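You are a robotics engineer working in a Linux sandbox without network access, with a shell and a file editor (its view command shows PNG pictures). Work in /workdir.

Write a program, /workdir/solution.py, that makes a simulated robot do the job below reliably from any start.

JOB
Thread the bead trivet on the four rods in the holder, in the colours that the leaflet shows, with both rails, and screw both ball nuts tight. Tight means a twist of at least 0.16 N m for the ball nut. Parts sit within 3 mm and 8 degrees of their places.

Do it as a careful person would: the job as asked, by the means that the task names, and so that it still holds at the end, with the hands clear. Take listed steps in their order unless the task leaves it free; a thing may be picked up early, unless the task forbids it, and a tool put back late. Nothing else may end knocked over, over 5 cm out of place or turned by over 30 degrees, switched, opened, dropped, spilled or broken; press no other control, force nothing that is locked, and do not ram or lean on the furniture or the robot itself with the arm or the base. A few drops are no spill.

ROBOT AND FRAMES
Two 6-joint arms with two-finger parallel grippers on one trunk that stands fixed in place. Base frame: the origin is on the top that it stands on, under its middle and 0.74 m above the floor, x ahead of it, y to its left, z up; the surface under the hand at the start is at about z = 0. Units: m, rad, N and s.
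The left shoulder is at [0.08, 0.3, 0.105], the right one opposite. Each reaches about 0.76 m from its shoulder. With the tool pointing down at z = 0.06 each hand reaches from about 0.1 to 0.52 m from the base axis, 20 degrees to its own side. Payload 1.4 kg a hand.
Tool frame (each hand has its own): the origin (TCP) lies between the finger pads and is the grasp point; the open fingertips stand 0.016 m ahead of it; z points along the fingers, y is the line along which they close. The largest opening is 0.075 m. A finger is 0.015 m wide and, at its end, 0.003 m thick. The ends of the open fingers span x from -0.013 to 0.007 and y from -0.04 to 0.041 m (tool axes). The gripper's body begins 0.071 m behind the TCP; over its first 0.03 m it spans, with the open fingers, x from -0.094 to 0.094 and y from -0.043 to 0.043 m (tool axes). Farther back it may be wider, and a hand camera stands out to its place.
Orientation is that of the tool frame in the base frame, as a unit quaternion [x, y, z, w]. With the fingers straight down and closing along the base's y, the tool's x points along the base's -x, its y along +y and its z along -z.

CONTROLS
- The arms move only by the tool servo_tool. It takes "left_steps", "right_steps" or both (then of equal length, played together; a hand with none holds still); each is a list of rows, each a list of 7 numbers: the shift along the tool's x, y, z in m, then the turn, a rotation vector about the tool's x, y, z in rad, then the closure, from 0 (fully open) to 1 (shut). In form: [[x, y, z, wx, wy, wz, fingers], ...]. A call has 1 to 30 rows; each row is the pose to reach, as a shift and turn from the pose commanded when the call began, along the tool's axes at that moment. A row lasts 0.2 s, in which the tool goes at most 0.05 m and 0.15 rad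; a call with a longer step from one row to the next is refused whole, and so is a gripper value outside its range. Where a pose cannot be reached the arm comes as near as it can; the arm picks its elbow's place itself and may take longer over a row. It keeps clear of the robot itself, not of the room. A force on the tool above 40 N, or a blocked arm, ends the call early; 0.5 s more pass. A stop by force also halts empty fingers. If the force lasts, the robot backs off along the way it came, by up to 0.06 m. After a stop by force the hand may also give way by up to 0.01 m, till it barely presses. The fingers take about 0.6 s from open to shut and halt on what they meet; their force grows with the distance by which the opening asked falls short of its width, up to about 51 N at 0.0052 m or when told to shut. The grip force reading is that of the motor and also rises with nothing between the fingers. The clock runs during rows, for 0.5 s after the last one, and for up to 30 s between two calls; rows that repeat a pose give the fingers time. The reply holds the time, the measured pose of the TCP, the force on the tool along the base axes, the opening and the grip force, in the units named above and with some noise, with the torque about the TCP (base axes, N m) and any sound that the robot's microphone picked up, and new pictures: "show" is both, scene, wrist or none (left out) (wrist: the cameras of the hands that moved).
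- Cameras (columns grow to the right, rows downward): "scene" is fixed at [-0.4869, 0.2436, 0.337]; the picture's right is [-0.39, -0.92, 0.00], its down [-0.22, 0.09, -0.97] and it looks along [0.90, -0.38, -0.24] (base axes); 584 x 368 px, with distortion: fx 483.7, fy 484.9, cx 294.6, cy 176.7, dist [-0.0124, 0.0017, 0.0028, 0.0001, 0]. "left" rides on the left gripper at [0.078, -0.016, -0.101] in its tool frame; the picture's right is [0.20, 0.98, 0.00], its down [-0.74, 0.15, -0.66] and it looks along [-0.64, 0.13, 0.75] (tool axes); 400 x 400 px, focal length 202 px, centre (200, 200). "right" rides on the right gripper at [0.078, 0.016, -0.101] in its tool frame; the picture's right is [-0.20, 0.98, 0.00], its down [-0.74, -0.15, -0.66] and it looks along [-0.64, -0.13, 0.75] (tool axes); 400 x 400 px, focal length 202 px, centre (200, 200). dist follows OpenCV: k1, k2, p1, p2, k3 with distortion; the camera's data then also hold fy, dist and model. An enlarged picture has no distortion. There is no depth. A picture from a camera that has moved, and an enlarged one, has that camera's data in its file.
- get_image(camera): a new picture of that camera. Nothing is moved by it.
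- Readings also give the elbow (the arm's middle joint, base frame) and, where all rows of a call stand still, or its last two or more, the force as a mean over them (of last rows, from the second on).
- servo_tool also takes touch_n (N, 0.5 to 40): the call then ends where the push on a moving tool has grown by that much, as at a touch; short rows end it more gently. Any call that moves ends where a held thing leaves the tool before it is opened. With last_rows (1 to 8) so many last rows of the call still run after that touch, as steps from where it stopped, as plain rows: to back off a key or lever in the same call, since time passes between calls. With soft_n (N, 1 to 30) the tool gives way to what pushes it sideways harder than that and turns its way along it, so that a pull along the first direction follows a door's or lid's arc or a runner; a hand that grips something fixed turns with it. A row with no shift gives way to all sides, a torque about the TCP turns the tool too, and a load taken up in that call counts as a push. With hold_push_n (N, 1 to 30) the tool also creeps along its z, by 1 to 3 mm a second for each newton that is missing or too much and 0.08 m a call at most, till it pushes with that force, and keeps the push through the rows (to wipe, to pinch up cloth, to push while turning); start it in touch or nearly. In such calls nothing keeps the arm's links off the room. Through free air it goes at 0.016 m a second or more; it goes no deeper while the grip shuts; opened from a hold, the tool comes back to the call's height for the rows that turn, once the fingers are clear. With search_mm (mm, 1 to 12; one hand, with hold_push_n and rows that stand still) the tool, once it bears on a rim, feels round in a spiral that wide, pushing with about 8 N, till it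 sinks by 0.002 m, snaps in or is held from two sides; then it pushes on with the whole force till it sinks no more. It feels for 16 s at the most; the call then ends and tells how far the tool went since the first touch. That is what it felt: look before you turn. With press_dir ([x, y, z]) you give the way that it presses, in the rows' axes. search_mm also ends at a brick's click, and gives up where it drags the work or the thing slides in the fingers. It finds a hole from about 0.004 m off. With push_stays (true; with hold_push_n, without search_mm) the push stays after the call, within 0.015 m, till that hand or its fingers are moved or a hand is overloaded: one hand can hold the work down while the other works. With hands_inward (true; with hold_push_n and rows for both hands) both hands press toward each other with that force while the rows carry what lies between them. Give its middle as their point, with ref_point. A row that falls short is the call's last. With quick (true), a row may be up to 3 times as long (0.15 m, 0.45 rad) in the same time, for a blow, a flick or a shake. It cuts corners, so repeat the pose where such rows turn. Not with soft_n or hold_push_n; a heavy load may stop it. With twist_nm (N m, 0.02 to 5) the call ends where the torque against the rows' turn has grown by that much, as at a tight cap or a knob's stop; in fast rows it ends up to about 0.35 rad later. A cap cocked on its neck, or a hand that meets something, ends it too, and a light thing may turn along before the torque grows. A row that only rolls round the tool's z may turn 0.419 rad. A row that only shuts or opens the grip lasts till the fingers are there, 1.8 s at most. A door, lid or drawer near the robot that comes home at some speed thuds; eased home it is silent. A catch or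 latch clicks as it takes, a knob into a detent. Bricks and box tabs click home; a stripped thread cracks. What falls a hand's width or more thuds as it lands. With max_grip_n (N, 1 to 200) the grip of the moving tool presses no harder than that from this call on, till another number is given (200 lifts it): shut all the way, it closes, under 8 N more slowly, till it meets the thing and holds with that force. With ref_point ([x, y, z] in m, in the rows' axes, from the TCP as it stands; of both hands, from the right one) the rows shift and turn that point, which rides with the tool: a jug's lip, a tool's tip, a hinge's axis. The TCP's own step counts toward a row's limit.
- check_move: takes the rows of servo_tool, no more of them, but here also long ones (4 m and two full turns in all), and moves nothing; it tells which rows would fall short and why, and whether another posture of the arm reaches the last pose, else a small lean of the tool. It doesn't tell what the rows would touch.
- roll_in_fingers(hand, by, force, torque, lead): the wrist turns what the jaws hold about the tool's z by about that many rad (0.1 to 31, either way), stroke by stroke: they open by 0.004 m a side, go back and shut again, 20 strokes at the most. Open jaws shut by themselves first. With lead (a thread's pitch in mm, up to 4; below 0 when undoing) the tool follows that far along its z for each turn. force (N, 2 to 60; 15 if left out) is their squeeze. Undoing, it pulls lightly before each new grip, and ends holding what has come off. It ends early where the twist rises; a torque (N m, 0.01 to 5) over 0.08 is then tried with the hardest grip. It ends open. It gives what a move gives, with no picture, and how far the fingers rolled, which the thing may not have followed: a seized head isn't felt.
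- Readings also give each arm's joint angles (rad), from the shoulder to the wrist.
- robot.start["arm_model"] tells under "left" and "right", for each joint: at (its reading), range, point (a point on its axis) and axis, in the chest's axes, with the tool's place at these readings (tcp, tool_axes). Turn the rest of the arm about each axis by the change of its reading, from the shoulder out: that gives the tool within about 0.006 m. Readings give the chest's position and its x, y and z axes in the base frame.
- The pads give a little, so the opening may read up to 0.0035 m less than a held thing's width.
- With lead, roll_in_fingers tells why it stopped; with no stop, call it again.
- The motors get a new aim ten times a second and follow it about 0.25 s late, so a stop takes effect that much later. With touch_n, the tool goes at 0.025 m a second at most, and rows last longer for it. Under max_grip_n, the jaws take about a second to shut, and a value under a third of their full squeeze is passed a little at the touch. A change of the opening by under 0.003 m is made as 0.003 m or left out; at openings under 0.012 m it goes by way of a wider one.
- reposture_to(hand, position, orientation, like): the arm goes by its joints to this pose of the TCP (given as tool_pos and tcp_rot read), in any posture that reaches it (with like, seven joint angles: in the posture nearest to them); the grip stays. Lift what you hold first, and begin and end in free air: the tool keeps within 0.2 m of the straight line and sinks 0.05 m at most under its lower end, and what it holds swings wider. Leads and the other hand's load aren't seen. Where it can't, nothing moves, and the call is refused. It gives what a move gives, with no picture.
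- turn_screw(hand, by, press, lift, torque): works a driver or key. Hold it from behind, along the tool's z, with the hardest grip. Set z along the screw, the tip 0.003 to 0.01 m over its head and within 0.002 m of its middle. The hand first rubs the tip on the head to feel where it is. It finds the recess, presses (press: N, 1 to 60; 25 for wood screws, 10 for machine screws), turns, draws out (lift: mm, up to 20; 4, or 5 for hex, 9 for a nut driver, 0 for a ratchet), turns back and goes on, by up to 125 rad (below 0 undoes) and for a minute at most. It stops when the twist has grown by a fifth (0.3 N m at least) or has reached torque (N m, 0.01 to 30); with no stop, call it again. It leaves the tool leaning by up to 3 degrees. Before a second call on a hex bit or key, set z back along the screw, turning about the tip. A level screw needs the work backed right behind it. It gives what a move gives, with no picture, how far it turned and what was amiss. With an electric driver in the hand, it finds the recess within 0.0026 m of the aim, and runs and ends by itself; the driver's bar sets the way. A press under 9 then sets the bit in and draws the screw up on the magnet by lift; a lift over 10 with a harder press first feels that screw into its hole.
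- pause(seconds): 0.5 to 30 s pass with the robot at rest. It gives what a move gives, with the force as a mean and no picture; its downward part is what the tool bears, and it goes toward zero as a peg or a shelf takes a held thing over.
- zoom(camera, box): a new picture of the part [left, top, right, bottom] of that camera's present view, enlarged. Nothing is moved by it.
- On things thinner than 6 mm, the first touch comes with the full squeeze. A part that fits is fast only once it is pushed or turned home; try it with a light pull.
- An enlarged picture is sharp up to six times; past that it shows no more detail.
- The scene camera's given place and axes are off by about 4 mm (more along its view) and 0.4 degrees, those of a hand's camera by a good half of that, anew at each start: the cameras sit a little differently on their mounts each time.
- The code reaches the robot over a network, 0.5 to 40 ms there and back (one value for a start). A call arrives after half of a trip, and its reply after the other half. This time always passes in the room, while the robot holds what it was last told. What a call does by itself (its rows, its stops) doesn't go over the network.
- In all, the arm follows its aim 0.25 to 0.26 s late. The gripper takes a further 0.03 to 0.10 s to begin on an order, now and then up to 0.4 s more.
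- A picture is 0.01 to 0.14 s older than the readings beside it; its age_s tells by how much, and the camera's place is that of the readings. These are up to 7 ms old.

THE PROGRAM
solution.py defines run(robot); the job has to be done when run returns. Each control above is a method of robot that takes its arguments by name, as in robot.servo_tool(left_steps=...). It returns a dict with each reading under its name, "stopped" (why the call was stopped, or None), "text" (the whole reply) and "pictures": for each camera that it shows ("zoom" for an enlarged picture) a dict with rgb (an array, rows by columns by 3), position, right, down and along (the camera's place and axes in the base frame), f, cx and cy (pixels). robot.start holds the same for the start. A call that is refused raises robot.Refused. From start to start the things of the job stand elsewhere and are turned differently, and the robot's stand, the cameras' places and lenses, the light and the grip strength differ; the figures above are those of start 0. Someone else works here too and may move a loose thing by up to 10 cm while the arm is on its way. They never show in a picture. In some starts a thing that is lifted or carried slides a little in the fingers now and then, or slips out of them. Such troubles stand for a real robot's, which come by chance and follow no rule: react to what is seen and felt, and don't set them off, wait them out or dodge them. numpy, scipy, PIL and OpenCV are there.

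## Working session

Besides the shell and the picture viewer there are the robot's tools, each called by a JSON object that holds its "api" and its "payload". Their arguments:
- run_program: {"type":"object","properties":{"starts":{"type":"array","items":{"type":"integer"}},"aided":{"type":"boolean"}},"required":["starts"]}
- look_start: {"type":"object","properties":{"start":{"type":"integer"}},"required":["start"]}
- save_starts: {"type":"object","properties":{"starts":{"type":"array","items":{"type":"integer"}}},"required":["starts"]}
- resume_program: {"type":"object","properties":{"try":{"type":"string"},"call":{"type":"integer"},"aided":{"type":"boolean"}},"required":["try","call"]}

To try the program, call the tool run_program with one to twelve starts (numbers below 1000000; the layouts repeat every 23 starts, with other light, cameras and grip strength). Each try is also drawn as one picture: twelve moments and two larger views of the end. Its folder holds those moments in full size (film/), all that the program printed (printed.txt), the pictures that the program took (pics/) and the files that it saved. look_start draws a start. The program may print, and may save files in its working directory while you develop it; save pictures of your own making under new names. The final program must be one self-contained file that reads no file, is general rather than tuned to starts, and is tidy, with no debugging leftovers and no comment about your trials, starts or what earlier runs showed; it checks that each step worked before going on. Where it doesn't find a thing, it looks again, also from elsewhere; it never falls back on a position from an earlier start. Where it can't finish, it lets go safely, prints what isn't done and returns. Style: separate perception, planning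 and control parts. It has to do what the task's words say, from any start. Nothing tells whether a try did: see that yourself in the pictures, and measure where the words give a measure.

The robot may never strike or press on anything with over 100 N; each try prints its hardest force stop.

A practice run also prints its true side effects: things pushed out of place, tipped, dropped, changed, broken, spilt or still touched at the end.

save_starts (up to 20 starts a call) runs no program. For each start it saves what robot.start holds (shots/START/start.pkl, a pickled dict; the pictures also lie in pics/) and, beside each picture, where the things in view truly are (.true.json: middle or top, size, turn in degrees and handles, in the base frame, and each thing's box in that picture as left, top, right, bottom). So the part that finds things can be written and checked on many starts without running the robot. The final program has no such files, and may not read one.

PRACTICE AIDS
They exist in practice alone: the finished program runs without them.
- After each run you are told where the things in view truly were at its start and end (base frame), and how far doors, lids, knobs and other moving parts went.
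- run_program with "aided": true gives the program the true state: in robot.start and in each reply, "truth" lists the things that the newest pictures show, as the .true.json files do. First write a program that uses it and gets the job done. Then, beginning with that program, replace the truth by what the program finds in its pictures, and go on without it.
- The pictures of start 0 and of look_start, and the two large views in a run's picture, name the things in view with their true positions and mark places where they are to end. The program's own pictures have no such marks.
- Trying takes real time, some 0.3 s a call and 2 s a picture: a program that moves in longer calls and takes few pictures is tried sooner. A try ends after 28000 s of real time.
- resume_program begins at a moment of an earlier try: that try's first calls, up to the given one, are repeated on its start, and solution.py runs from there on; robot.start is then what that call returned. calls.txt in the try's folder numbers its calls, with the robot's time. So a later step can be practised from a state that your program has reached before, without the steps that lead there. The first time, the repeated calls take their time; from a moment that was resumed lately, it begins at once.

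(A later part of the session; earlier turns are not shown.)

```bash
cd /workdir && cat src/40_space.py src/42_grasps.py src/44_plans.py
```

```text
# ======================================================================================
# Planning
# ======================================================================================

def beaded(start, end, radius, spacing):
    """A capsule as a row of spheres (x, y, z, radius)."""
    count = int(np.linalg.norm(np.subtract(end, start)) / spacing) + 2
    return np.c_[np.linspace(start, end, count), np.full(count, radius)]


def moved(pose, spheres):
    return np.c_[carry(pose, spheres[:, :3]), spheres[:, 3]]


def part_spheres(kind):
    if kind == "rail":
        return np.vstack([beaded([-0.052, y, 0.007], [0.052, y, 0.007], 0.0075, 0.007) for y in (-0.002, 0.002)])
    return np.array([[*middle_of(kind), width_of(kind) / 2]])


def holder_spheres():
    rods = [beaded(tip * [1, 1, 0], tip - [0, 0, 0.002], ROD_RADIUS, 0.003) for tip in ROD_TIPS]
    plate = [beaded([-0.091, y, 0.005], [0.091, y, 0.005], 0.006, 0.007) for y in (-0.029, 0.029)]
    ends = [beaded([x, -0.029, 0.005], [x, 0.029, 0.005], 0.006, 0.007) for x in (-0.091, 0.091)]
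    socket = [beaded([-0.064, y, 0.016], [0.064, y, 0.016], 0.009, 0.008) for y in (-0.011, 0.011)]
    return np.vstack(rods + plate + ends + socket)


def link_spheres(calibration, q):
    """Spheres round an arm's elbow, forearm and wrist motors, for an array of postures."""
    points = calibration.chain.skeleton(q + calibration.values[:6])[0] + calibration.values[12:]
    shoulder, elbow, forearm, wrist = np.moveaxis(points, -2, 0)
    outward = unit(np.cross(np.cross(forearm - wrist, forearm - elbow), forearm - wrist))
    links = [shoulder + t * (elbow - shoulder) for t in (0.5, 0.75, 1.0)]
    links += [elbow + t * (forearm - elbow) for t in (0.25, 0.5, 0.75, 1.0)]
    return np.stack(links + [forearm + 0.04 * outward, wrist + 0.045 * outward], -2), 0.042


@lru_cache
def hand_hulls(opening):
    """Corner points and face planes of the gripper's convex pieces, the camera included."""
    motor = corners([-0.075, -0.031, -0.2], [-0.013, 0.031, -0.095])
    camera = np.vstack([corners([0.07, -0.032, -0.125], [0.102, 0.032, -0.095]),
                        corners([-0.015, -0.025, -0.135], [-0.01, 0.025, -0.1])])
    return [(piece, np.unique(ConvexHull(piece).equations.round(6), axis=0))
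            for piece in gripper_pieces(opening) + [motor, camera]]


MAST = np.vstack([[0, 0, 0.025, 0.058], beaded([0, 0, 0.07], [-0.17, 0, 0.47], 0.036, 0.03)])


class Space:
    """What one arm has to keep clear of."""

    def __init__(self, scene, calibration, other, other_joints, without=()):
        self.calibration = calibration
        leaflet = carry(scene.leaflet, leaflet_corners())
        rims = [beaded(leaflet[a], leaflet[b], 0.004, 0.012)
                for a, b in ((0, 1), (0, 2), (1, 3), (2, 3), (2, 4), (3, 5))]
        parts = [moved(p.pose, part_spheres(p.kind)) for p in scene.loose if p not in without]
        parts += [moved(scene.holder @ p.pose, part_spheres(p.kind)) for p in scene.stack()]
        feet = [beaded(c.chain.foot, c.chain.foot + [0, 0, 0.11], 0.055, 0.03) for c in (calibration, other)]
        links, radius = link_spheres(other, other_joints)
        hand = carry(other.tool(other_joints), np.vstack([piece for piece, _ in hand_hulls(FULL_OPENING)]))
        self.spheres = np.vstack([moved(scene.holder, holder_spheres()), MAST, *rims, *parts, *feet,
                                  np.c_[links, np.full(len(links), radius)], np.c_[hand, np.full(len(hand), 0.035)]])
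        self.easel = ConvexHull(leaflet).equations
        self.back = scene.holder[:3, 1] * np.sign(scene.holder[:3, 1] @ scene.leaflet[:3, 1])
        self.wall = max([(leaflet @ self.back).max()] + [p.place @ self.back + 0.09 for p in scene.loose])

    def clearance(self, q, opening, load=None, floor=0.0, fingertips=0.0):
        """Least distance to anything, per posture; load holds the spheres of a carried part."""
        q = np.reshape(q, (-1, 6))
        return np.concatenate([self.measure(q[k:k + 200], round(opening, 3), load, floor, fingertips)
                               for k in range(0, len(q), 200)] or [np.zeros(0)])

    def measure(self, q, opening, load, floor, fingertips):
        tool, hulls = self.calibration.tool(q), hand_hulls(opening)
        middles, radius = link_spheres(self.calibration, q)
        radii = np.full(middles.shape[1], radius)
        if load is not None:
            middles, radii = np.hstack([middles, carry(tool, load[:, :3])]), np.r_[radii, load[:, 3]]
        gaps = cdist(middles.reshape(-1, 3), self.spheres[:, :3]) - self.spheres[:, 3]
        least = (gaps.min(1).reshape(len(q), -1) - radii).min(1)

        vertices = np.vstack([piece for piece, _ in hulls])
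        points, radii = np.hstack([middles, carry(tool, vertices)]), np.r_[radii, np.zeros(len(vertices))]
        above = points[..., 2] - floor + np.r_[np.zeros(middles.shape[1]), fingertips * (vertices[:, 2] > -0.02)]
        off_easel = (points @ self.easel[:, :3].T + self.easel[:, 3]).max(-1)
        least = np.minimum(least, (np.minimum.reduce([above, off_easel, self.wall - points @ self.back]) - radii).min(1))

        local = carry(inverse(tool), self.spheres[:, :3])
        for piece, planes in hulls:
            reach = np.linalg.norm(piece - piece.mean(0), axis=1).max() + self.spheres[:, 3] + 0.04
            posture, sphere = np.nonzero(((local - piece.mean(0)) ** 2).sum(-1) < reach ** 2)
            gaps = (local[posture, sphere] @ planes[:, :3].T + planes[:, 3]).max(1) - self.spheres[sphere, 3]
            np.minimum.at(least, posture, gaps)
        return np.minimum(least, 0.04)


JOINT_WEIGHTS = np.array([1.0, 1.0, 0.8, 0.5, 0.5, 0.3])
TUCKED = np.array([0.0, -0.35, 1.75, 1.15, np.pi / 2, 0.0])


def between(start, goal, step):
    count = int(np.ceil(np.abs((goal - start) * JOINT_WEIGHTS).max() / step)) + 1
    return np.linspace(start, goal, max(count, 2))


def find_route(space, start, goal, opening, load=None):
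    """Postures through which the arm gets from start to goal with room to spare, or None."""
    def room(q):
        return space.clearance(q, opening, load, floor=0.02)

    ends = np.array([start, goal])
    end_room, end_places = room(ends), space.calibration.tool(ends)[:, :3, 3]

    def free(q):
        away = cdist(space.calibration.tool(q)[:, :3, 3], end_places)
        return room(q) >= np.minimum((end_room - 0.002 + 0.15 * away).min(1), 0.024)

    if free(between(start, goal, 0.02)).all():
        return [goal]
    random, chain = np.random.default_rng(0), space.calibration.chain
    for count in (120, 400):
        nodes = start + np.clip(random.uniform(-0.4, 1.4, (count, 1)), 0, 1) * (goal - start)
        pull = random.uniform(0, 1, (count, 1)) ** 1.5 * random.uniform(0.3, 1.3, (count, 6)) * [0, 1, 1, 1, 1, 0.5]
        nodes += pull * (TUCKED - nodes) + random.normal(0, 0.2, (count, 6)) * random.uniform(0, 1, (count, 1))
        nodes = nodes[chain.slack(nodes) > 0.04]
        nodes = np.vstack([ends, nodes[free(nodes)]])
        lengths = cdist(nodes * JOINT_WEIGHTS, nodes * JOINT_WEIGHTS) + 0.08
        lengths[0, 1] = lengths[1, 0] = 0.0
        passed = set()
        for _ in range(4 * count):
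            before = dijkstra(lengths, indices=0, return_predecessors=True)[1]
            if before[1] < 0:
                break
            path = [1]
            while path[0]:
                path.insert(0, before[path[0]])
            for a, b in zip(path, path[1:]):
                if (a, b) not in passed and not free(between(nodes[a], nodes[b], 0.02)).all():
                    lengths[a, b] = lengths[b, a] = 0.0
                    break
                passed.add((a, b))
            else:
                return list(nodes[path[1:]])
    return None


# ---------------------------------------------------------------- grips, and where they work

STANDOFF, HOVER = 0.045, 0.016
YAWS = np.radians(np.arange(0, 360, 10))
FIRST_TURN, TURNING_OPENING = np.radians(80), 0.04


@dataclass(eq=False)
class Grip:
    """A way of holding a part: its pose in the tool's frame when it is taken and when it is put."""
    approach: np.ndarray
    hold: np.ndarray
    cost: float = 0.0
    direct: bool = False
    room: float = 0.022

    def opening(self, kind):
        return width_of(kind) + self.room


def pinched(kind, tilt, lean=0, skew=0, offset=0.0, depth=0.009):
    """The pose of a part in the frame of a tool that holds it at these angles, in degrees."""
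    axes = hand_axes(*np.radians([skew, tilt, lean]))
    pinch = [-0.002, 0, 0.0135 if kind == "rail" else depth]
    return inverse(frame(axes, middle_of(kind) + [offset, 0, 0.001 * (kind == "rail")] - axes @ pinch))


@lru_cache
def grips(kind):
    """Square grips, fit for threading, and awkward ones that get a part out of a corner."""
    def cost(tilt, lean=0, skew=0, offset=0.0):
        return (abs(tilt - 20) / 20) ** 2 + abs(lean) / 6 + abs(skew) / 12 + abs(offset) / 0.03

    found = [Grip(pinched(kind, tilt), pinched(kind, tilt), cost(tilt), True)
             for tilt in (-30, -15, 0, 10, 15, 20, 25, 30, 35, 40)]
    if kind == "rail":
        ways = itertools.product((0, 20, 35), (-14, 0, 14), (-22, 0, 22), (-0.04, 0.0, 0.04))
        return found + [Grip(pinched(kind, *way), pinched(kind, way[0]) if not way[3] else
                             pinched(kind, way[0], offset=way[3]), cost(*way)) for way in ways if any(way[1:])]
    for way in itertools.product((-25, -10, 5, 20, 35), (-16, -9, 0, 9, 16)):
        found.append(Grip(*[pinched(kind, *way, depth=0.011)] * 2, cost(*way) + 1, room=0.01))
    return found


@lru_cache
def righting_grips(kind):
    """Grips on a ball that lies with its top toward x, after which it is put down nearly on its foot."""
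    tilts = [(-35, 40), (-32, 42), (-30, 40)]
    return ([Grip(pinched(kind, back), pinched(kind, ahead), k) for k, (back, ahead) in enumerate(tilts)]
            + [Grip(pinched(kind, ahead, skew=180), pinched(kind, back), k) for k, (back, ahead) in enumerate(tilts)])


def release_opening(kind):
    return width_of(kind) + 0.007


def sinking(kind):
    """How far below the highest tip of its rods a part's underside is taken before it is let go."""
    return {"rail": 0.018, "nut": 0.004}.get(kind, 0.015)


def turned(kind, poses):
    """The poses in which a part is as good as in the given ones."""
    turns = frame(about(2, np.array([0, np.pi]) if kind == "rail" else YAWS))
    return (np.reshape(poses, (-1, 1, 4, 4)) @ turns).reshape(-1, 4, 4)


def stances(part):
    """The level poses by which a loose part's grips are reckoned."""
    if part.upright or part.kind == "rail":
        return turned(part.kind, part.pose)
    yaws = np.radians([-7, 0, 7] if part.kind == "nut" else [-7, 0, 7, 173, 180, 187])
    return frame(about(2, heading(part.pose[:3, 2]) + yaws), part.middle - middle_of(part.kind))


def withdrawn(tool, distance):
    return tool @ frame(None, np.multiply.outer(distance, -UP))


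def spun(pose, pivot, angles):
    """A pose turned about the z axis of another."""
    return pivot @ frame(about(2, angles)) @ inverse(pivot) @ pose


def mouth_of(rods):
    """Where, in the holder's frame, a part's underside first meets its rods."""
    return ROD_TIPS[rods].mean(0) * [1, 1, 0] + ROD_TIPS[rods].max(0) * UP


@dataclass(eq=False)
class Option:
    """A grip on a part in some pose, the pose of the tool for it, and how much it is disliked."""
    grip: Grip
    part: np.ndarray
    tool: np.ndarray
    cost: float


def rate(space, poses, choices, holds, path, room, least, enough):
    """Options for every grip at every pose whose path is in reach and clear."""
    if not len(poses) or not choices:
        return []
    tools = (poses[None] @ inverse(np.array(holds))[:, None]).reshape(-1, 4, 4)
    q = space.calibration.joints(path(tools[:, None]))
    slack = space.calibration.chain.slack(q).min(1)
    usable = np.nonzero(slack > 0.05)[0]
    if not len(usable):
        return []
    gaps = room(q[usable]).reshape(len(usable), -1).min(1)
    strain = 0.6 * (q[usable, 0, 4] - np.pi / 2) ** 2 + 0.3 * q[usable, 0, 5] ** 2 + 0.05 / slack[usable]
    costs = strain + 4 * np.clip((enough - gaps) / (enough - least), 0, 1) ** 2
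    return [Option(choices[k // len(poses)], poses[k % len(poses)], tools[k], cost + choices[k // len(poses)].cost)
            for k, cost, gap in zip(usable, costs, gaps) if gap > least]


def table_options(space, kind, poses, choices, held=False):
    """Ways to take a part from the table in these poses, or to set a held one down there."""
    options = []
    for opening in {grip.opening(kind) for grip in choices}:
        alike = [grip for grip in choices if grip.opening(kind) == opening]
        options += rate(space, poses, alike, [grip.hold if held else grip.approach for grip in alike],
                        lambda tools: withdrawn(tools, np.array([0, 0.5, 1]) * STANDOFF),
                        partial(space.clearance, opening=opening, fingertips=0.02), 0.005, 0.016)
    return options


def rod_options(space, holder, kind, rods, choices):
    """Ways to bring a part over its rods and down onto them; a view along the row is disliked."""
    mouth = holder @ frame(None, mouth_of(rods))

    def path(tools):
        down = shifted(tools, np.multiply.outer([0, HOVER + 0.008, -sinking(kind)], UP))
        if kind == "nut":
            down = np.hstack([down, spun(down[:, 2:], mouth, -FIRST_TURN * np.arange(1, 5) / 4)])
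        return np.hstack([down, withdrawn(down[:, -1:], np.array([0.015, 0.03]))])

    options = rate(space, turned(kind, mouth), choices, [grip.hold for grip in choices],
                   path, partial(space.clearance, opening=release_opening(kind)), 0.002, 0.007)
    for option in options:
        option.cost += 0.8 * (option.tool[:3, 1] @ holder[:3, 1]) ** 4
    return options


def cheapest_by(key, options):
    return {key(option): option for option in sorted(options, key=lambda option: -option.cost)}


# ---------------------------------------------------------------- which arm takes which part where

@dataclass
class Move:
    """One carry of a part: onto its rods or, if it has a put, to a better place on the table."""
    arm: object
    part: Part
    take: Option
    put: Option
    cost: float


@dataclass
class Stroke:
    """The clockwise arc through which an arm can turn a nut: the grip, and the first and last heading."""
    arm: object
    hold: np.ndarray
    first: float
    last: float
    cost: float

    def tools(self, nut, start, end, step):
        """Poses of the tool round a nut from one heading to another."""
        yaws = np.linspace(start, end, int(abs(end - start) / step) + 3)[1:]
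        return nut @ frame(about(2, yaws)) @ inverse(self.hold)


def ways_onto(spaces, scene, kind, rods):
    """For each arm and grip, the best way of bringing such a part onto the rods."""
    direct = [grip for grip in grips(kind) if grip.direct]
    return {arm: cheapest_by(lambda o: o.grip, rod_options(space([]), scene.holder, kind, rods, direct))
            for arm, space in spaces.items()}


def direct_moves(spaces, parts, onto):
    return [Move(arm, part, take, None, take.cost + onto[arm][take.grip].cost)
            for arm, space in spaces.items() for part in parts if part.upright
            for take in table_options(space([part]), part.kind, stances(part), list(onto[arm]))]


def free_spots(scene, kind, without=None):
    """Poses on the bare table in which such a part would lie well clear of everything else."""
    cells = scene.bare[(np.round(scene.bare / CELL) % 3 == 0).all(1)]
    yaws = np.radians(np.arange(0, 180, 20)) if kind == "rail" else np.zeros(1)
    poses = level_frame(cells[:, :1], cells[:, 1:], yaws).reshape(-1, 4, 4)
    half = np.array([RAIL[0] / 2 if kind == "rail" else 0.0, 0, 0])
    spine = carry(poses, np.linspace(-half, half, 7))[..., :2]
    others = [moved(p.pose, part_spheres(p.kind))[:, :2] for p in scene.loose if p is not without]
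    on_bare = cKDTree(scene.bare).query(spine)[0].max(1) < CELL
    return poses[on_bare & (cKDTree(np.vstack(others + [[[9.0, 9.0]]])).query(spine)[0].min(1) > 0.055)]


def handy_spots(spaces, scene, kind, onto, without=None):
    """Free spots from which such a part can be brought onto its rods, each with the cost of that."""
    spots, handy = free_spots(scene, kind, without), {}
    poses = turned(kind, spots)
    for arm, space in spaces.items():
        choices = sorted(onto[arm], key=lambda grip: onto[arm][grip].cost)[:3]
        for option in table_options(space([without]), kind, poses, choices):
            key, cost = spot_key(kind, option.part), option.cost + onto[arm][option.grip].cost
            if key not in handy or cost < handy[key][0]:
                handy[key] = cost, option.part
    return dict(sorted(handy.items(), key=lambda item: item[1][0])[:150 if kind == "rail" else 40])


def spot_key(kind, pose):
    along = pose[:2, 0] * (kind == "rail")
    return tuple(np.round(np.r_[pose[:2, 3], np.abs(along), np.prod(along)], 3))


def put_options(space, kind, handy, choices):
    """Ways to set a held part down on handy spots, with the cost of going on from there."""
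    options = table_options(space, kind, turned(kind, [pose for _, pose in handy.values()]), choices, held=True)
    for option in options:
        option.cost += handy[spot_key(kind, option.part)][0] - option.grip.cost
    return options


def relay_moves(spaces, scene, parts, onto):
    """Moves to places on the table from which a part can then be brought onto its rods."""
    moves = []
    for part in parts:
        handy = handy_spots(spaces, scene, part.kind, onto, part)
        for arm, space in spaces.items():
            choices = grips(part.kind) if part.upright else righting_grips(part.kind)
            takes = cheapest_by(lambda o: o.grip, table_options(space([part]), part.kind, stances(part), choices))
            choices = sorted(takes, key=lambda grip: takes[grip].cost)[:8]
            moves += [Move(arm, part, takes[put.grip], put, takes[put.grip].cost + put.cost)
                      for put in put_options(space([part]), part.kind, handy, choices)]
    return moves


def nut_strokes(spaces, nut):
    """For each arm and some tilts of its hand, the widest arc through which it can turn a seated nut."""
    yaws, strokes = np.radians(np.arange(360, -360, -5)), []
    for (arm, space), tilt in itertools.product(spaces.items(), (15, 20, 25, 30, 35)):
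        hold, room = pinched("nut", tilt, depth=0.008), space([])
        tools = shifted(nut, 0.005 * UP) @ frame(about(2, yaws)) @ inverse(hold)
        q = room.calibration.joints(np.stack([tools, withdrawn(tools, 0.02)], 1))
        usable = room.calibration.chain.slack(q).min(1) > 0.07
        usable[usable] = room.clearance(q[usable, 0], TURNING_OPENING) > 0.002
        runs, count = ndimage.label(usable)
        if count:
            arc = yaws[runs == 1 + np.bincount(runs)[1:].argmax()]
            spare = max(len(arc) - 27, 0) // 2
            first, last = arc[spare], arc[-1 - spare]
            if first - last > 0.6:
                strokes.append(Stroke(arm, hold, first, last, 8 / (first - last) + abs(tilt - 20) / 30))
    return strokes
```

```bash
cd /workdir && cat src/50_arm.py
```

```text
# ======================================================================================
# Control
# ======================================================================================

class Setback(Exception):
    """A step did not work out."""


SHOULDER = np.eye(6)[1]


class Arm:
    """Moves one arm by its joints, making up for their friction, and takes its pictures."""

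    FRICTION = np.array([[0.005, 0.019, 0.012, 0.012, 0.010, 0.009], [0.005, 0.019, 0.019, 0.012, 0.010, 0.009]])

    def __init__(self, robot, side):
        self.robot, self.side = robot, side
        self.chain = Chain(robot.start["arm_model"][side], np.array(robot.start["chest position"]))
        self.read(robot.start)
        picture = robot.start["pictures"][side]
        self.calibration = Calibration(self.chain, inverse(self.chain.forward(self.joints)) @ camera_pose(picture))
        self.focal, self.centre = picture["f"], np.array([picture["cx"], picture["cy"]])
        self.size = np.array(picture["rgb"].shape[1::-1])
        self.friction, self.settling = self.FRICTION.copy(), self.FRICTION[0] * 1.2
        self.closure, self.command, self.load = 0.0, self.joints, None
        self.rest()

    @property
    def tool(self):
        return self.calibration.tool(self.joints)

    def read(self, reply):
        value = {name[len(self.side) + 1:]: v for name, v in reply.items() if name.startswith(self.side + "_")}
        self.joints = self.chain.fuse(np.array(value["joint angles"])[Chain.JOINTS],
                                      frame(Rotation.from_quat(value["tcp_rot"]).as_matrix(), value["tool_pos"]))
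        self.opening, self.squeeze = value["width"], value["grip_force"]
        self.force, self.torque = np.array(value["force"]), np.array(value["wrist_torque"])

    def within_limits(self, q):
        return np.clip(q, self.chain.limits[:, 0] + 0.01, self.chain.limits[:, 1] - 0.01)

    def step_to(self, command):
        """Commands a posture close by, which the joints then take with the least tremor."""
        self.command = self.within_limits(command)
        pose = self.chain.forward(self.command)
        self.read(self.robot.reposture_to(hand=self.side, position=pose[:3, 3].tolist(),
                                          orientation=Rotation.from_matrix(pose[:3, :3]).as_quat().tolist(),
                                          like=np.insert(self.command, 2, 0.0).tolist()))

    def rest(self):
        """Makes the present posture the commanded one, so that no joint creeps on."""
        self.step_to(self.joints)

    def play(self, commands, **options):
        """Sends joint commands as rows of 0.2 s each."""
        rows, last = [], self.command
        for command in self.within_limits(commands):
            step = gap_between(self.chain.forward(last), self.chain.forward(command))
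            count = int(max(np.linalg.norm(step[:3]) / 0.044, np.linalg.norm(step[3:]) / 0.135)) + 1
            rows += list(np.linspace(last, command, count + 1)[1:])
            last = command
        for first in range(0, len(rows), 30):
            part = np.array(rows[first:first + 30])
            steps = inverse(self.chain.forward(self.command)) @ self.chain.forward(part)
            steps = np.c_[steps[:, :3, 3], rotvec(steps[:, :3, :3]), np.full(len(part), self.closure)]
            reply = self.robot.servo_tool(**{self.side + "_steps": steps.tolist()}, **options)
            self.command = part[-1]
            self.read(reply)
            if reply["stopped"]:
                self.rest()
                raise Setback(f"the {self.side} arm was stopped: {reply['stopped']}")

    def lead(self, change, least):
        """How far a command has to run ahead of each joint to move it that way."""
        return np.where(change > least, self.friction[0], np.where(change < -least, -self.friction[1], 0.0))

    def learn(self, change, rate=0.5):
        """Takes the friction of joints that have just slid from how far they trail their command."""
        for way, sign in enumerate((1, -1)):
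            trail = np.clip(sign * (self.command - self.joints), -0.003, 2.2 * self.FRICTION[way])
            self.friction[way] += (sign * change > 0.012) * rate * (trail - self.friction[way])

    def follow(self, postures, pace=0.035):
        """Goes straight from posture to posture, at most `pace` metres a row, easing into each."""
        commands, last = [], self.joints
        for goal in postures:
            step, change = gap_between(self.chain.forward(last), self.chain.forward(goal)), goal - last
            length = max(np.linalg.norm(step[:3]), 0.3 * np.linalg.norm(step[3:]),
                         0.25 * np.abs(change * JOINT_WEIGHTS).max())
            count = int(length / pace) + 1
            shares = np.arange(1, count + 1) / count
            if length > 0.06:
                shares = np.r_[0.3 / count, shares[:-1], 1 - 0.3 / count, 1.0]
            commands += list(last + shares[:, None] * change + self.lead(change, 0.004))
            last = goal
        self.play(commands + commands[-1:] * 2)
        self.learn(change, 0.3)

    def glide(self, goal, pace=0.012):
        """Moves the tool along a straight line."""
        start, gap = self.tool, gap_between(self.tool, goal)
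        count = int(max(np.linalg.norm(gap[:3]), 0.15 * np.linalg.norm(gap[3:])) / pace) + 1
        shares = np.arange(1, count + 1)[:, None] / count
        poses = frame(rot(shares * gap[3:]) @ start[:3, :3], start[:3, 3] + shares * gap[:3])
        postures = self.calibration.joints(poses)
        postures = postures[self.chain.slack(postures) > -0.05]
        if not len(postures):
            raise Setback(f"the {self.side} arm cannot reach that far")
        commands = postures + self.lead(np.diff(np.vstack([self.joints, postures]), axis=0), 0.003 / count)
        self.play(list(commands) + [commands[-1]] * 2)

    def come_to(self, goal, rate=0.6):
        """Comes down to a posture from the same side of every joint, so that play and friction repeat."""
        back = goal - [0.012, 0.016, 0.016, 0.02, 0.016, 0.016] - self.friction[1]
        if np.abs(goal - self.joints).max() > 0.06:
            self.play([back] * 2)
        else:
            self.step_to(back)
        self.step_to(goal + self.settling)
        self.play([self.command, self.command, goal])
        self.settling = np.clip(self.settling + rate * (goal - self.joints), -0.02, 0.05)

    def posture_for(self, tool):
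        q = self.calibration.joints(tool)
        if self.chain.slack(q) < 0:
            raise Setback(f"the {self.side} arm cannot reach that pose")
        return q

    def swung(self, q, point, height):
        """The posture in which the shoulder alone has brought a point of the tool to a height."""
        for _ in range(2):
            rise = height - carry(self.calibration.tool(q), point)[2]
            q = q + SHOULDER * rise / self.chain.jacobian(q, point)[2, 1]
        return q

    def miss(self, goal, point):
        """By how much a point of the tool would miss its place in the goal if the shoulder swung it there."""
        there = self.swung(self.joints, point, carry(goal, point)[2])
        return gap_between(self.calibration.tool(there), goal, point)

    def aim(self, goal, point, gap, accept, tries=6):
        """Hovers so that a swing of the shoulder would bring the tool to the goal."""
        hover = self.swung(self.posture_for(goal), point, carry(goal, point)[2] + gap)
        for attempt in range(tries):
            self.come_to(hover, max(0.7 / (1 + attempt), 0.3))
            if accept(self.miss(goal, point)):
                break

    def dip(self, point, height, pace=0.003):
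        """Lowers or lifts a point of the tool with the shoulder alone: the other joints stay stuck."""
        start = self.joints
        change = self.swung(start, point, height) - start
        count = int(abs(height - carry(self.tool, point)[2]) / pace) + 1
        commands = start + np.arange(1, count + 1)[:, None] / count * change + self.lead(change, 0.001)
        self.play(list(commands) + [commands[-1]] * 2)

    def sink(self, point, height):
        """Dips until the point is down, or something bears it."""
        self.dip(point, height)
        for _ in range(2):
            if carry(self.tool, point)[2] < height + 0.003 or self.force[2] > 3.0:
                break
            more = self.swung(self.joints, point, height) - self.joints
            self.play(self.command + np.array([0.3, 0.6, 0.9, 0.9, 0.9])[:, None] * more)

    def open_to(self, opening, at_once=True):
        self.closure = float(np.clip(1 - opening / FULL_OPENING, 0, 1))
        for _ in range(3 * at_once):
            self.play([self.joints] * 2)
            if self.opening > opening - 0.003:
                break

    def shut(self, force):
        self.closure = 1.0
        for _ in range(4):
            self.play([self.joints] * 4, max_grip_n=force)
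            if self.squeeze > 0.7 * force or self.opening < 0.005:
                break

    def look(self):
        return View(self.robot.get_image(camera=self.side)["pictures"][self.side], self.calibration, self.opening)

    def zoom(self, middle, half):
        """An enlarged picture round a pixel of the plain one."""
        half = int(np.clip(half, self.size.min() / 12, self.size.min() / 2))
        middle = np.clip(middle, half, self.size - half).round().astype(int)
        reply = self.robot.zoom(camera=self.side, box=np.r_[middle - half, middle + half].tolist())
        return View(reply["pictures"]["zoom"], self.calibration, self.opening)

    def zoom_on(self, points, margin):
        """An enlarged picture that shows these points of the base frame, with a margin round them."""
        local = carry(inverse(self.calibration.camera(self.joints)), np.reshape(points, (-1, 3)))
        depth = np.maximum(local[:, 2:], 0.02)
        pixels, margins = local[:, :2] / depth * self.focal + self.centre, margin / depth * self.focal
        low, high = np.clip([(pixels - margins).min(0), (pixels + margins).max(0)], 0, self.size)
        return self.zoom((low + high) / 2, (high - low).max() / 2)
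```

```bash
cd /workdir && cat src/60_job.py
```

```text
# ======================================================================================
# The job
# ======================================================================================

SURVEY = [(0.17, 10, -25, 0.16, 3), (0.17, 25, 25, 0.16, 3), (0.17, 40, 75, 0.16, 3),
          (0.2, 65, 65, 0.25, 25), (0.2, 25, 25, 0.25, 25), (0.2, -15, -15, 0.25, 25)]
PARKED = (0.17, 0, 0, 0.19, 15)
GRIP_FORCE = 25


def lookout(arm, radius, bearing, facing, height, tilt):
    """A posture by the tool's place from the arm's foot; bearing and facing are degrees toward the middle."""
    bearing, facing = np.radians([bearing, facing]) * -np.sign(arm.chain.foot[1])
    place = arm.chain.foot + [radius * np.cos(bearing), radius * np.sin(bearing), height]
    return arm.chain.solve(frame(hand_axes(facing, np.radians(tilt)), place))


def note(*words):
    pass


class Job:
    def __init__(self, robot):
        self.arms = [Arm(robot, side) for side in ("left", "right")]
        self.scene, self.sighted = None, {}

    # ------------------------------------------------------------ getting about

    def other(self, arm):
        return self.arms[1 - self.arms.index(arm)]

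    def space(self, arm, without=()):
        other = self.other(arm)
        return Space(self.scene, arm.calibration, other.calibration, lookout(other, *PARKED), without)

    def park(self, arm):
        if np.abs(arm.joints - lookout(arm, *PARKED)).max() > 0.1:
            self.route(arm, lookout(arm, *PARKED))

    def travel(self, arm, goal):
        self.park(self.other(arm))
        self.route(arm, goal)

    def route(self, arm, goal):
        opening = max(arm.opening, FULL_OPENING * (1 - arm.closure))
        load = arm.load and moved(arm.load.pose, part_spheres(arm.load.kind))
        way = find_route(self.space(arm), arm.joints, goal, opening, load)
        if way is None:
            raise Setback(f"no clear way for the {arm.side} arm")
        arm.follow(way)

    # ------------------------------------------------------------ looking round

    def survey(self):
        views = []
        for arm in self.arms:
            arm.follow([lookout(arm, *PARKED)])
        for arm in self.arms:
            plain = []
            for spot in SURVEY:
                arm.follow([lookout(arm, *spot)])
                plain.append(arm.look())
                if spot[-1] > 20:
                    views += [arm.zoom([x, 110], 100) for x in (100, 300)]
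            arm.follow([lookout(arm, *PARKED)])
            arm.calibration.mount = find_mount(plain)
            views += plain
        balls = [ball for view in views for ball in find_balls(view)]
        note("misfit", calibrate([arm.calibration for arm in self.arms], balls))
        for view in views:
            view.pose = view.calibration.camera(view.joints)
        self.scene = Scene(find_standing(HOLDER_PATTERN, views)[0][1], find_standing(LEAFLET_PATTERN, views)[0][1], [])
        self.take_stock(views, balls)

    def search(self):
        views = []
        for arm in self.arms:
            for spot in SURVEY[1:]:
                self.travel(arm, lookout(arm, *spot))
                views.append(arm.look())
        self.take_stock(views, [ball for view in views for ball in find_balls(view)])

    def take_stock(self, views, balls):
        scene = self.scene
        scene.bare = bare_table(views)
        for view in views:
            view.hide(carry(scene.leaflet, leaflet_corners()))
            view.hide(carry(scene.holder, box_corners([SOCKET[0], SOCKET[1], scene.tops().max()])))
        used = [kind for kind, _ in scene.threaded] + [arm.load.kind for arm in self.arms if arm.load]
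        scene.loose = [Part("rail", pose) for _, pose in find_standing(RAIL_PATTERN, views)[:2 - used.count("rail")]]
        groups = group([b for b in balls if abs(b.excess) < 0.15 and b.view.shows(b.view.pixels(b.ray))], 0.03)
        groups.sort(key=lambda g: -sum(b.support / b.distance ** 2 for b in g))
        for kind in COLOURS + ("nut",):
            scene.loose += [Part(kind, frame(None, g[0].place - middle_of(kind)))
                            for g in groups if g[0].kind == kind][:(2 if kind == "nut" else 4) - used.count(kind)]
        note("stock", [(p.kind, *(p.place[:2] * 1e3).round().astype(int).tolist()) for p in scene.loose])

    def plan(self, kind, rods):
        spaces = {arm: partial(self.space, arm) for arm in self.arms}
        parts = [part for part in self.scene.loose if part.kind == kind]
        onto = ways_onto(spaces, self.scene, kind, rods)
        moves = direct_moves(spaces, parts, rods, onto) or relay_moves(spaces, self.scene, parts, onto)
        if not moves:
            raise Setback(f"no {kind} part is within reach")
        return min(moves, key=lambda move: move.cost)

    # ------------------------------------------------------------ taking and setting down

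    def locate(self, arm, part):
        """Finds a part again from close by, and every ball round it."""
        view = arm.look()
        view.hide(carry(self.scene.leaflet, leaflet_corners()))
        if part.kind == "rail":
            guesses = [part.pose] + [pose for _, pose in RAIL_PATTERN.search(view, 2, 0.4)]
            fits = [fit_part([view], "rail", guess, 0.005, (0.01, 0.01, 0.06)) for guess in guesses]
            fit = max(fits, key=lambda f: f.support)
            note("rail fits", [(round(f.support, 2), f.count) for f in fits])
            if fit.support < 0.6:
                self.scene.loose.remove(part)
                raise Setback("the rail is not where it was")
            part.pose = min(turned("rail", fit.pose), key=lambda pose: -pose[:3, 0] @ part.pose[:3, 0])
            return
        balls = [b for b in find_balls(view) if abs(b.excess) < 0.15 and b.distance < 0.35]
        found = False
        for ball in balls:
            same = [p for p in self.scene.loose if p.kind == ball.kind and np.linalg.norm(p.middle - ball.place) < 0.025]
            if same:
                same[0].pose = shifted(same[0].pose, ball.place - same[0].middle)
                found |= same[0] is part
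            else:
                note("new", ball.kind, ball.place)
                self.scene.loose.append(Part(ball.kind, frame(None, ball.place - middle_of(ball.kind))))
        if not found:
            self.scene.loose.remove(part)
            raise Setback(f"the {part.kind} part is not where it was")

    def close_up(self, arm, kind, pose):
        points = carry(pose, box_corners(RAIL) if kind == "rail" else [middle_of(kind)])
        return arm.zoom_on(points, 0.008 if kind == "rail" else 0.027)

    def measure(self, view, kind, pose, shift, turn):
        fit = fit_part([view], kind, pose, shift, turn)
        note("  part sup %.2f n %d" % (fit.support, fit.count), "moved", gap_between(pose, fit.pose) * 1e3)
        if fit.support < 0.45:
            raise Setback(f"the {kind} part does not show where it should be")
        return fit.pose

    def measure_load(self, arm, shift=0.003, turn=(0.02, 0.04, 0.02)):
        if abs(arm.opening - width_of(arm.load.kind) + 0.001) > 0.004:
            raise Setback(f"the {arm.side} hand has lost its part")
        view = self.close_up(arm, arm.load.kind, arm.tool @ arm.load.pose)
        tool = view.pose @ inverse(arm.calibration.mount)
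        arm.load.pose = inverse(tool) @ self.measure(view, arm.load.kind, tool @ arm.load.pose, shift, turn)
        return view

    def pick(self, arm, part, take):
        arm.open_to(approach_opening(part.kind), at_once=False)
        self.travel(arm, arm.posture_for(withdrawn(take.tool, STANDOFF)))
        to_tool, expected = inverse(part.pose) @ take.tool, part.pose
        self.locate(arm, part)
        gap = gap_between(expected, part.pose)
        if np.linalg.norm(gap[:3]) > 0.018 or np.linalg.norm(gap[3:]) > 0.15:
            raise Setback(f"the {part.kind} part has moved")
        pinch = carry(take.grip.approach, middle_of(part.kind))
        part.pose = self.measure(self.close_up(arm, part.kind, part.pose), part.kind, part.pose, 0.005, (0.01, 0.01, 0.02))
        arm.glide(withdrawn(part.pose @ to_tool, 0.018))
        part.pose = self.measure(self.close_up(arm, part.kind, part.pose), part.kind, part.pose, 0.002, (0.01, 0.01, 0.02))
        goal = part.pose @ to_tool
        arm.aim(goal, pinch, 0.002, lambda miss: np.linalg.norm(miss[:3]) < 0.0012, tries=3)
        note("  at", gap_between(arm.tool, goal, pinch) * 1e3)
        if carry(arm.tool, pinch)[2] > carry(goal, pinch)[2] + 0.001:
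            arm.dip(pinch, carry(goal, pinch)[2])
        note("  down", gap_between(arm.tool, goal, pinch) * 1e3, arm.force)
        arm.shut(GRIP_FORCE)
        hold = take.grip.hold
        if take.grip.central:
            hold = inverse(arm.tool) @ goal @ take.grip.approach
        arm.load = Part(part.kind, hold)
        self.scene.loose.remove(part)
        arm.glide(withdrawn(goal, STANDOFF))
        self.measure_load(arm, turn=(0.04, 0.06, 0.04))
        note("  held", gap_between(take.grip.hold, arm.load.pose, middle_of(part.kind)) * 1e3, arm.opening)

    def set_down(self, arm, put):
        kind = arm.load.kind
        self.travel(arm, arm.posture_for(withdrawn(put.tool, STANDOFF)))
        self.measure_load(arm)
        goal = put.part @ inverse(arm.load.pose)
        arm.glide(shifted(goal, 0.008 * UP))
        arm.glide(shifted(goal, -0.003 * UP), pace=0.003)
        arm.open_to(approach_opening(kind))
        self.scene.loose.append(Part(kind, put.part))
        arm.load = None
        arm.glide(withdrawn(arm.tool, STANDOFF))

    # ------------------------------------------------------------ threading

    def sight_holder(self, arm, doubt):
        """Measures the held part and the holder against each other."""
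        views = [self.measure_load(arm)] if arm.load else []
        views.append(arm.zoom_on(carry(self.scene.holder, np.vstack([box_corners(PLATE), ROD_TIPS])), 0.01))
        for view in views if arm.load else []:
            view.hide(outline(arm.load.kind, arm.tool @ arm.load.pose, view))
        fit = fit_holder(views, self.scene, doubt)
        note("  holder sup %.2f n %d doubt %.2f" % (fit.support, fit.count, fit.doubt(ROD_TIPS.mean(0)) * 1e3),
             "moved", gap_between(self.scene.holder, fit.pose, ROD_TIPS.mean(0)) * 1e3)
        if fit.support < 0.6:
            raise Setback("the holder does not show where it should be")
        self.scene.holder = self.sighted[arm.side] = fit.pose
        return views[-1]

    def line_up(self, arm, rods, put):
        """Hovers with the held part so that a swing of the shoulder will set it on its rods."""
        kind, entry = arm.load.kind, inverse(self.scene.holder) @ put.part
        self.scene.holder = self.sighted.get(arm.side, self.scene.holder)
        reach = ROD_TIPS[-1, 0] if kind == "rail" else 0.0
        gap = 0.007 + 0.4 * (ROD_TIPS[:, 2].max() - mouth_of(rods)[2])

        def goal():
            return self.scene.holder @ entry @ inverse(arm.load.pose)

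        def size(miss):
            return max(np.linalg.norm(miss[:3]) + reach * abs(miss[5]), 0.03 * np.linalg.norm(miss[3:5]))

        above = shifted(goal(), (HOVER + 0.008) * UP)
        if kind == "rail":
            above = above @ frame(None, [0, 0.022 * np.sign(arm.calibration.mount[1, 3]), 0])
        self.travel(arm, arm.posture_for(above))
        arm.come_to(arm.posture_for(shifted(above, -0.008 * UP)), 0.7)
        self.sight_holder(arm, 0.005)
        allowed = 0.0013 if kind in COLOURS else 0.0008
        for _ in range(4):
            arm.aim(goal(), arm.load.place, gap, lambda miss: size(miss) < 0.6 * allowed)
            note("  aimed", arm.miss(goal(), arm.load.place) * 1e3)
            self.sight_holder(arm, 0.001)
            note("  miss", arm.miss(goal(), arm.load.place) * 1e3)
            if size(arm.miss(goal(), arm.load.place)) < allowed:
                break

    def thread(self, arm, rods, put):
        kind = arm.load.kind
        self.line_up(arm, rods, put)
        arm.sink(arm.load.place, carry(self.scene.holder, mouth_of(rods))[2] - sinking(kind))
        self.sight_holder(arm, 0.002)
        offset = carry(inverse(self.scene.holder) @ arm.tool, arm.load.place) - mouth_of(rods)
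        note("  sunk", offset * 1e3, arm.force)
        if np.hypot(*offset[:2]) > 0.005 or offset[2] > 0.005 - sinking(kind):
            raise Setback(f"the {kind} part has not gone onto its rod")
        arm.open_to(release_opening(kind))
        arm.load = None
        arm.glide(withdrawn(arm.tool, 0.03))
        self.scene.threaded.append((kind, rods))
        self.sight_holder(arm, 0.002)

    def recover(self):
        for arm in self.arms:
            if arm.load and abs(arm.opening - width_of(arm.load.kind) + 0.001) > 0.004:
                arm.load = None
            if np.linalg.norm(arm.tool[:2, 3] - self.scene.holder[:2, 3]) < 0.1 and arm.tool[2, 3] < 0.19:
                arm.dip(np.zeros(3), 0.195)

    def place(self, kind, rods):
        for _ in range(8):
            try:
                holding = [arm for arm in self.arms if arm.load]
                if holding:
                    arm = holding[0]
                    grip = Grip(arm.load.pose, arm.load.pose, 0.0, True)
                    put = min(rod_options(self.space(arm), self.scene.holder, kind, rods, [grip]), key=lambda o: o.cost)
                    return self.thread(arm, rods, put)
                move = self.plan(kind, rods)
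                note("==", kind, rods, move.arm.side, move.part.place, move.rods, "%.1f" % move.cost)
                self.pick(move.arm, move.part, move.take)
                if move.rods:
                    return self.thread(move.arm, rods, move.put)
                self.set_down(move.arm, move.put)
            except Setback as setback:
                note("!!", setback)
                if "within reach" in str(setback):
                    self.search()
                self.recover()
        raise Setback(f"the {kind} part could not be placed")
```

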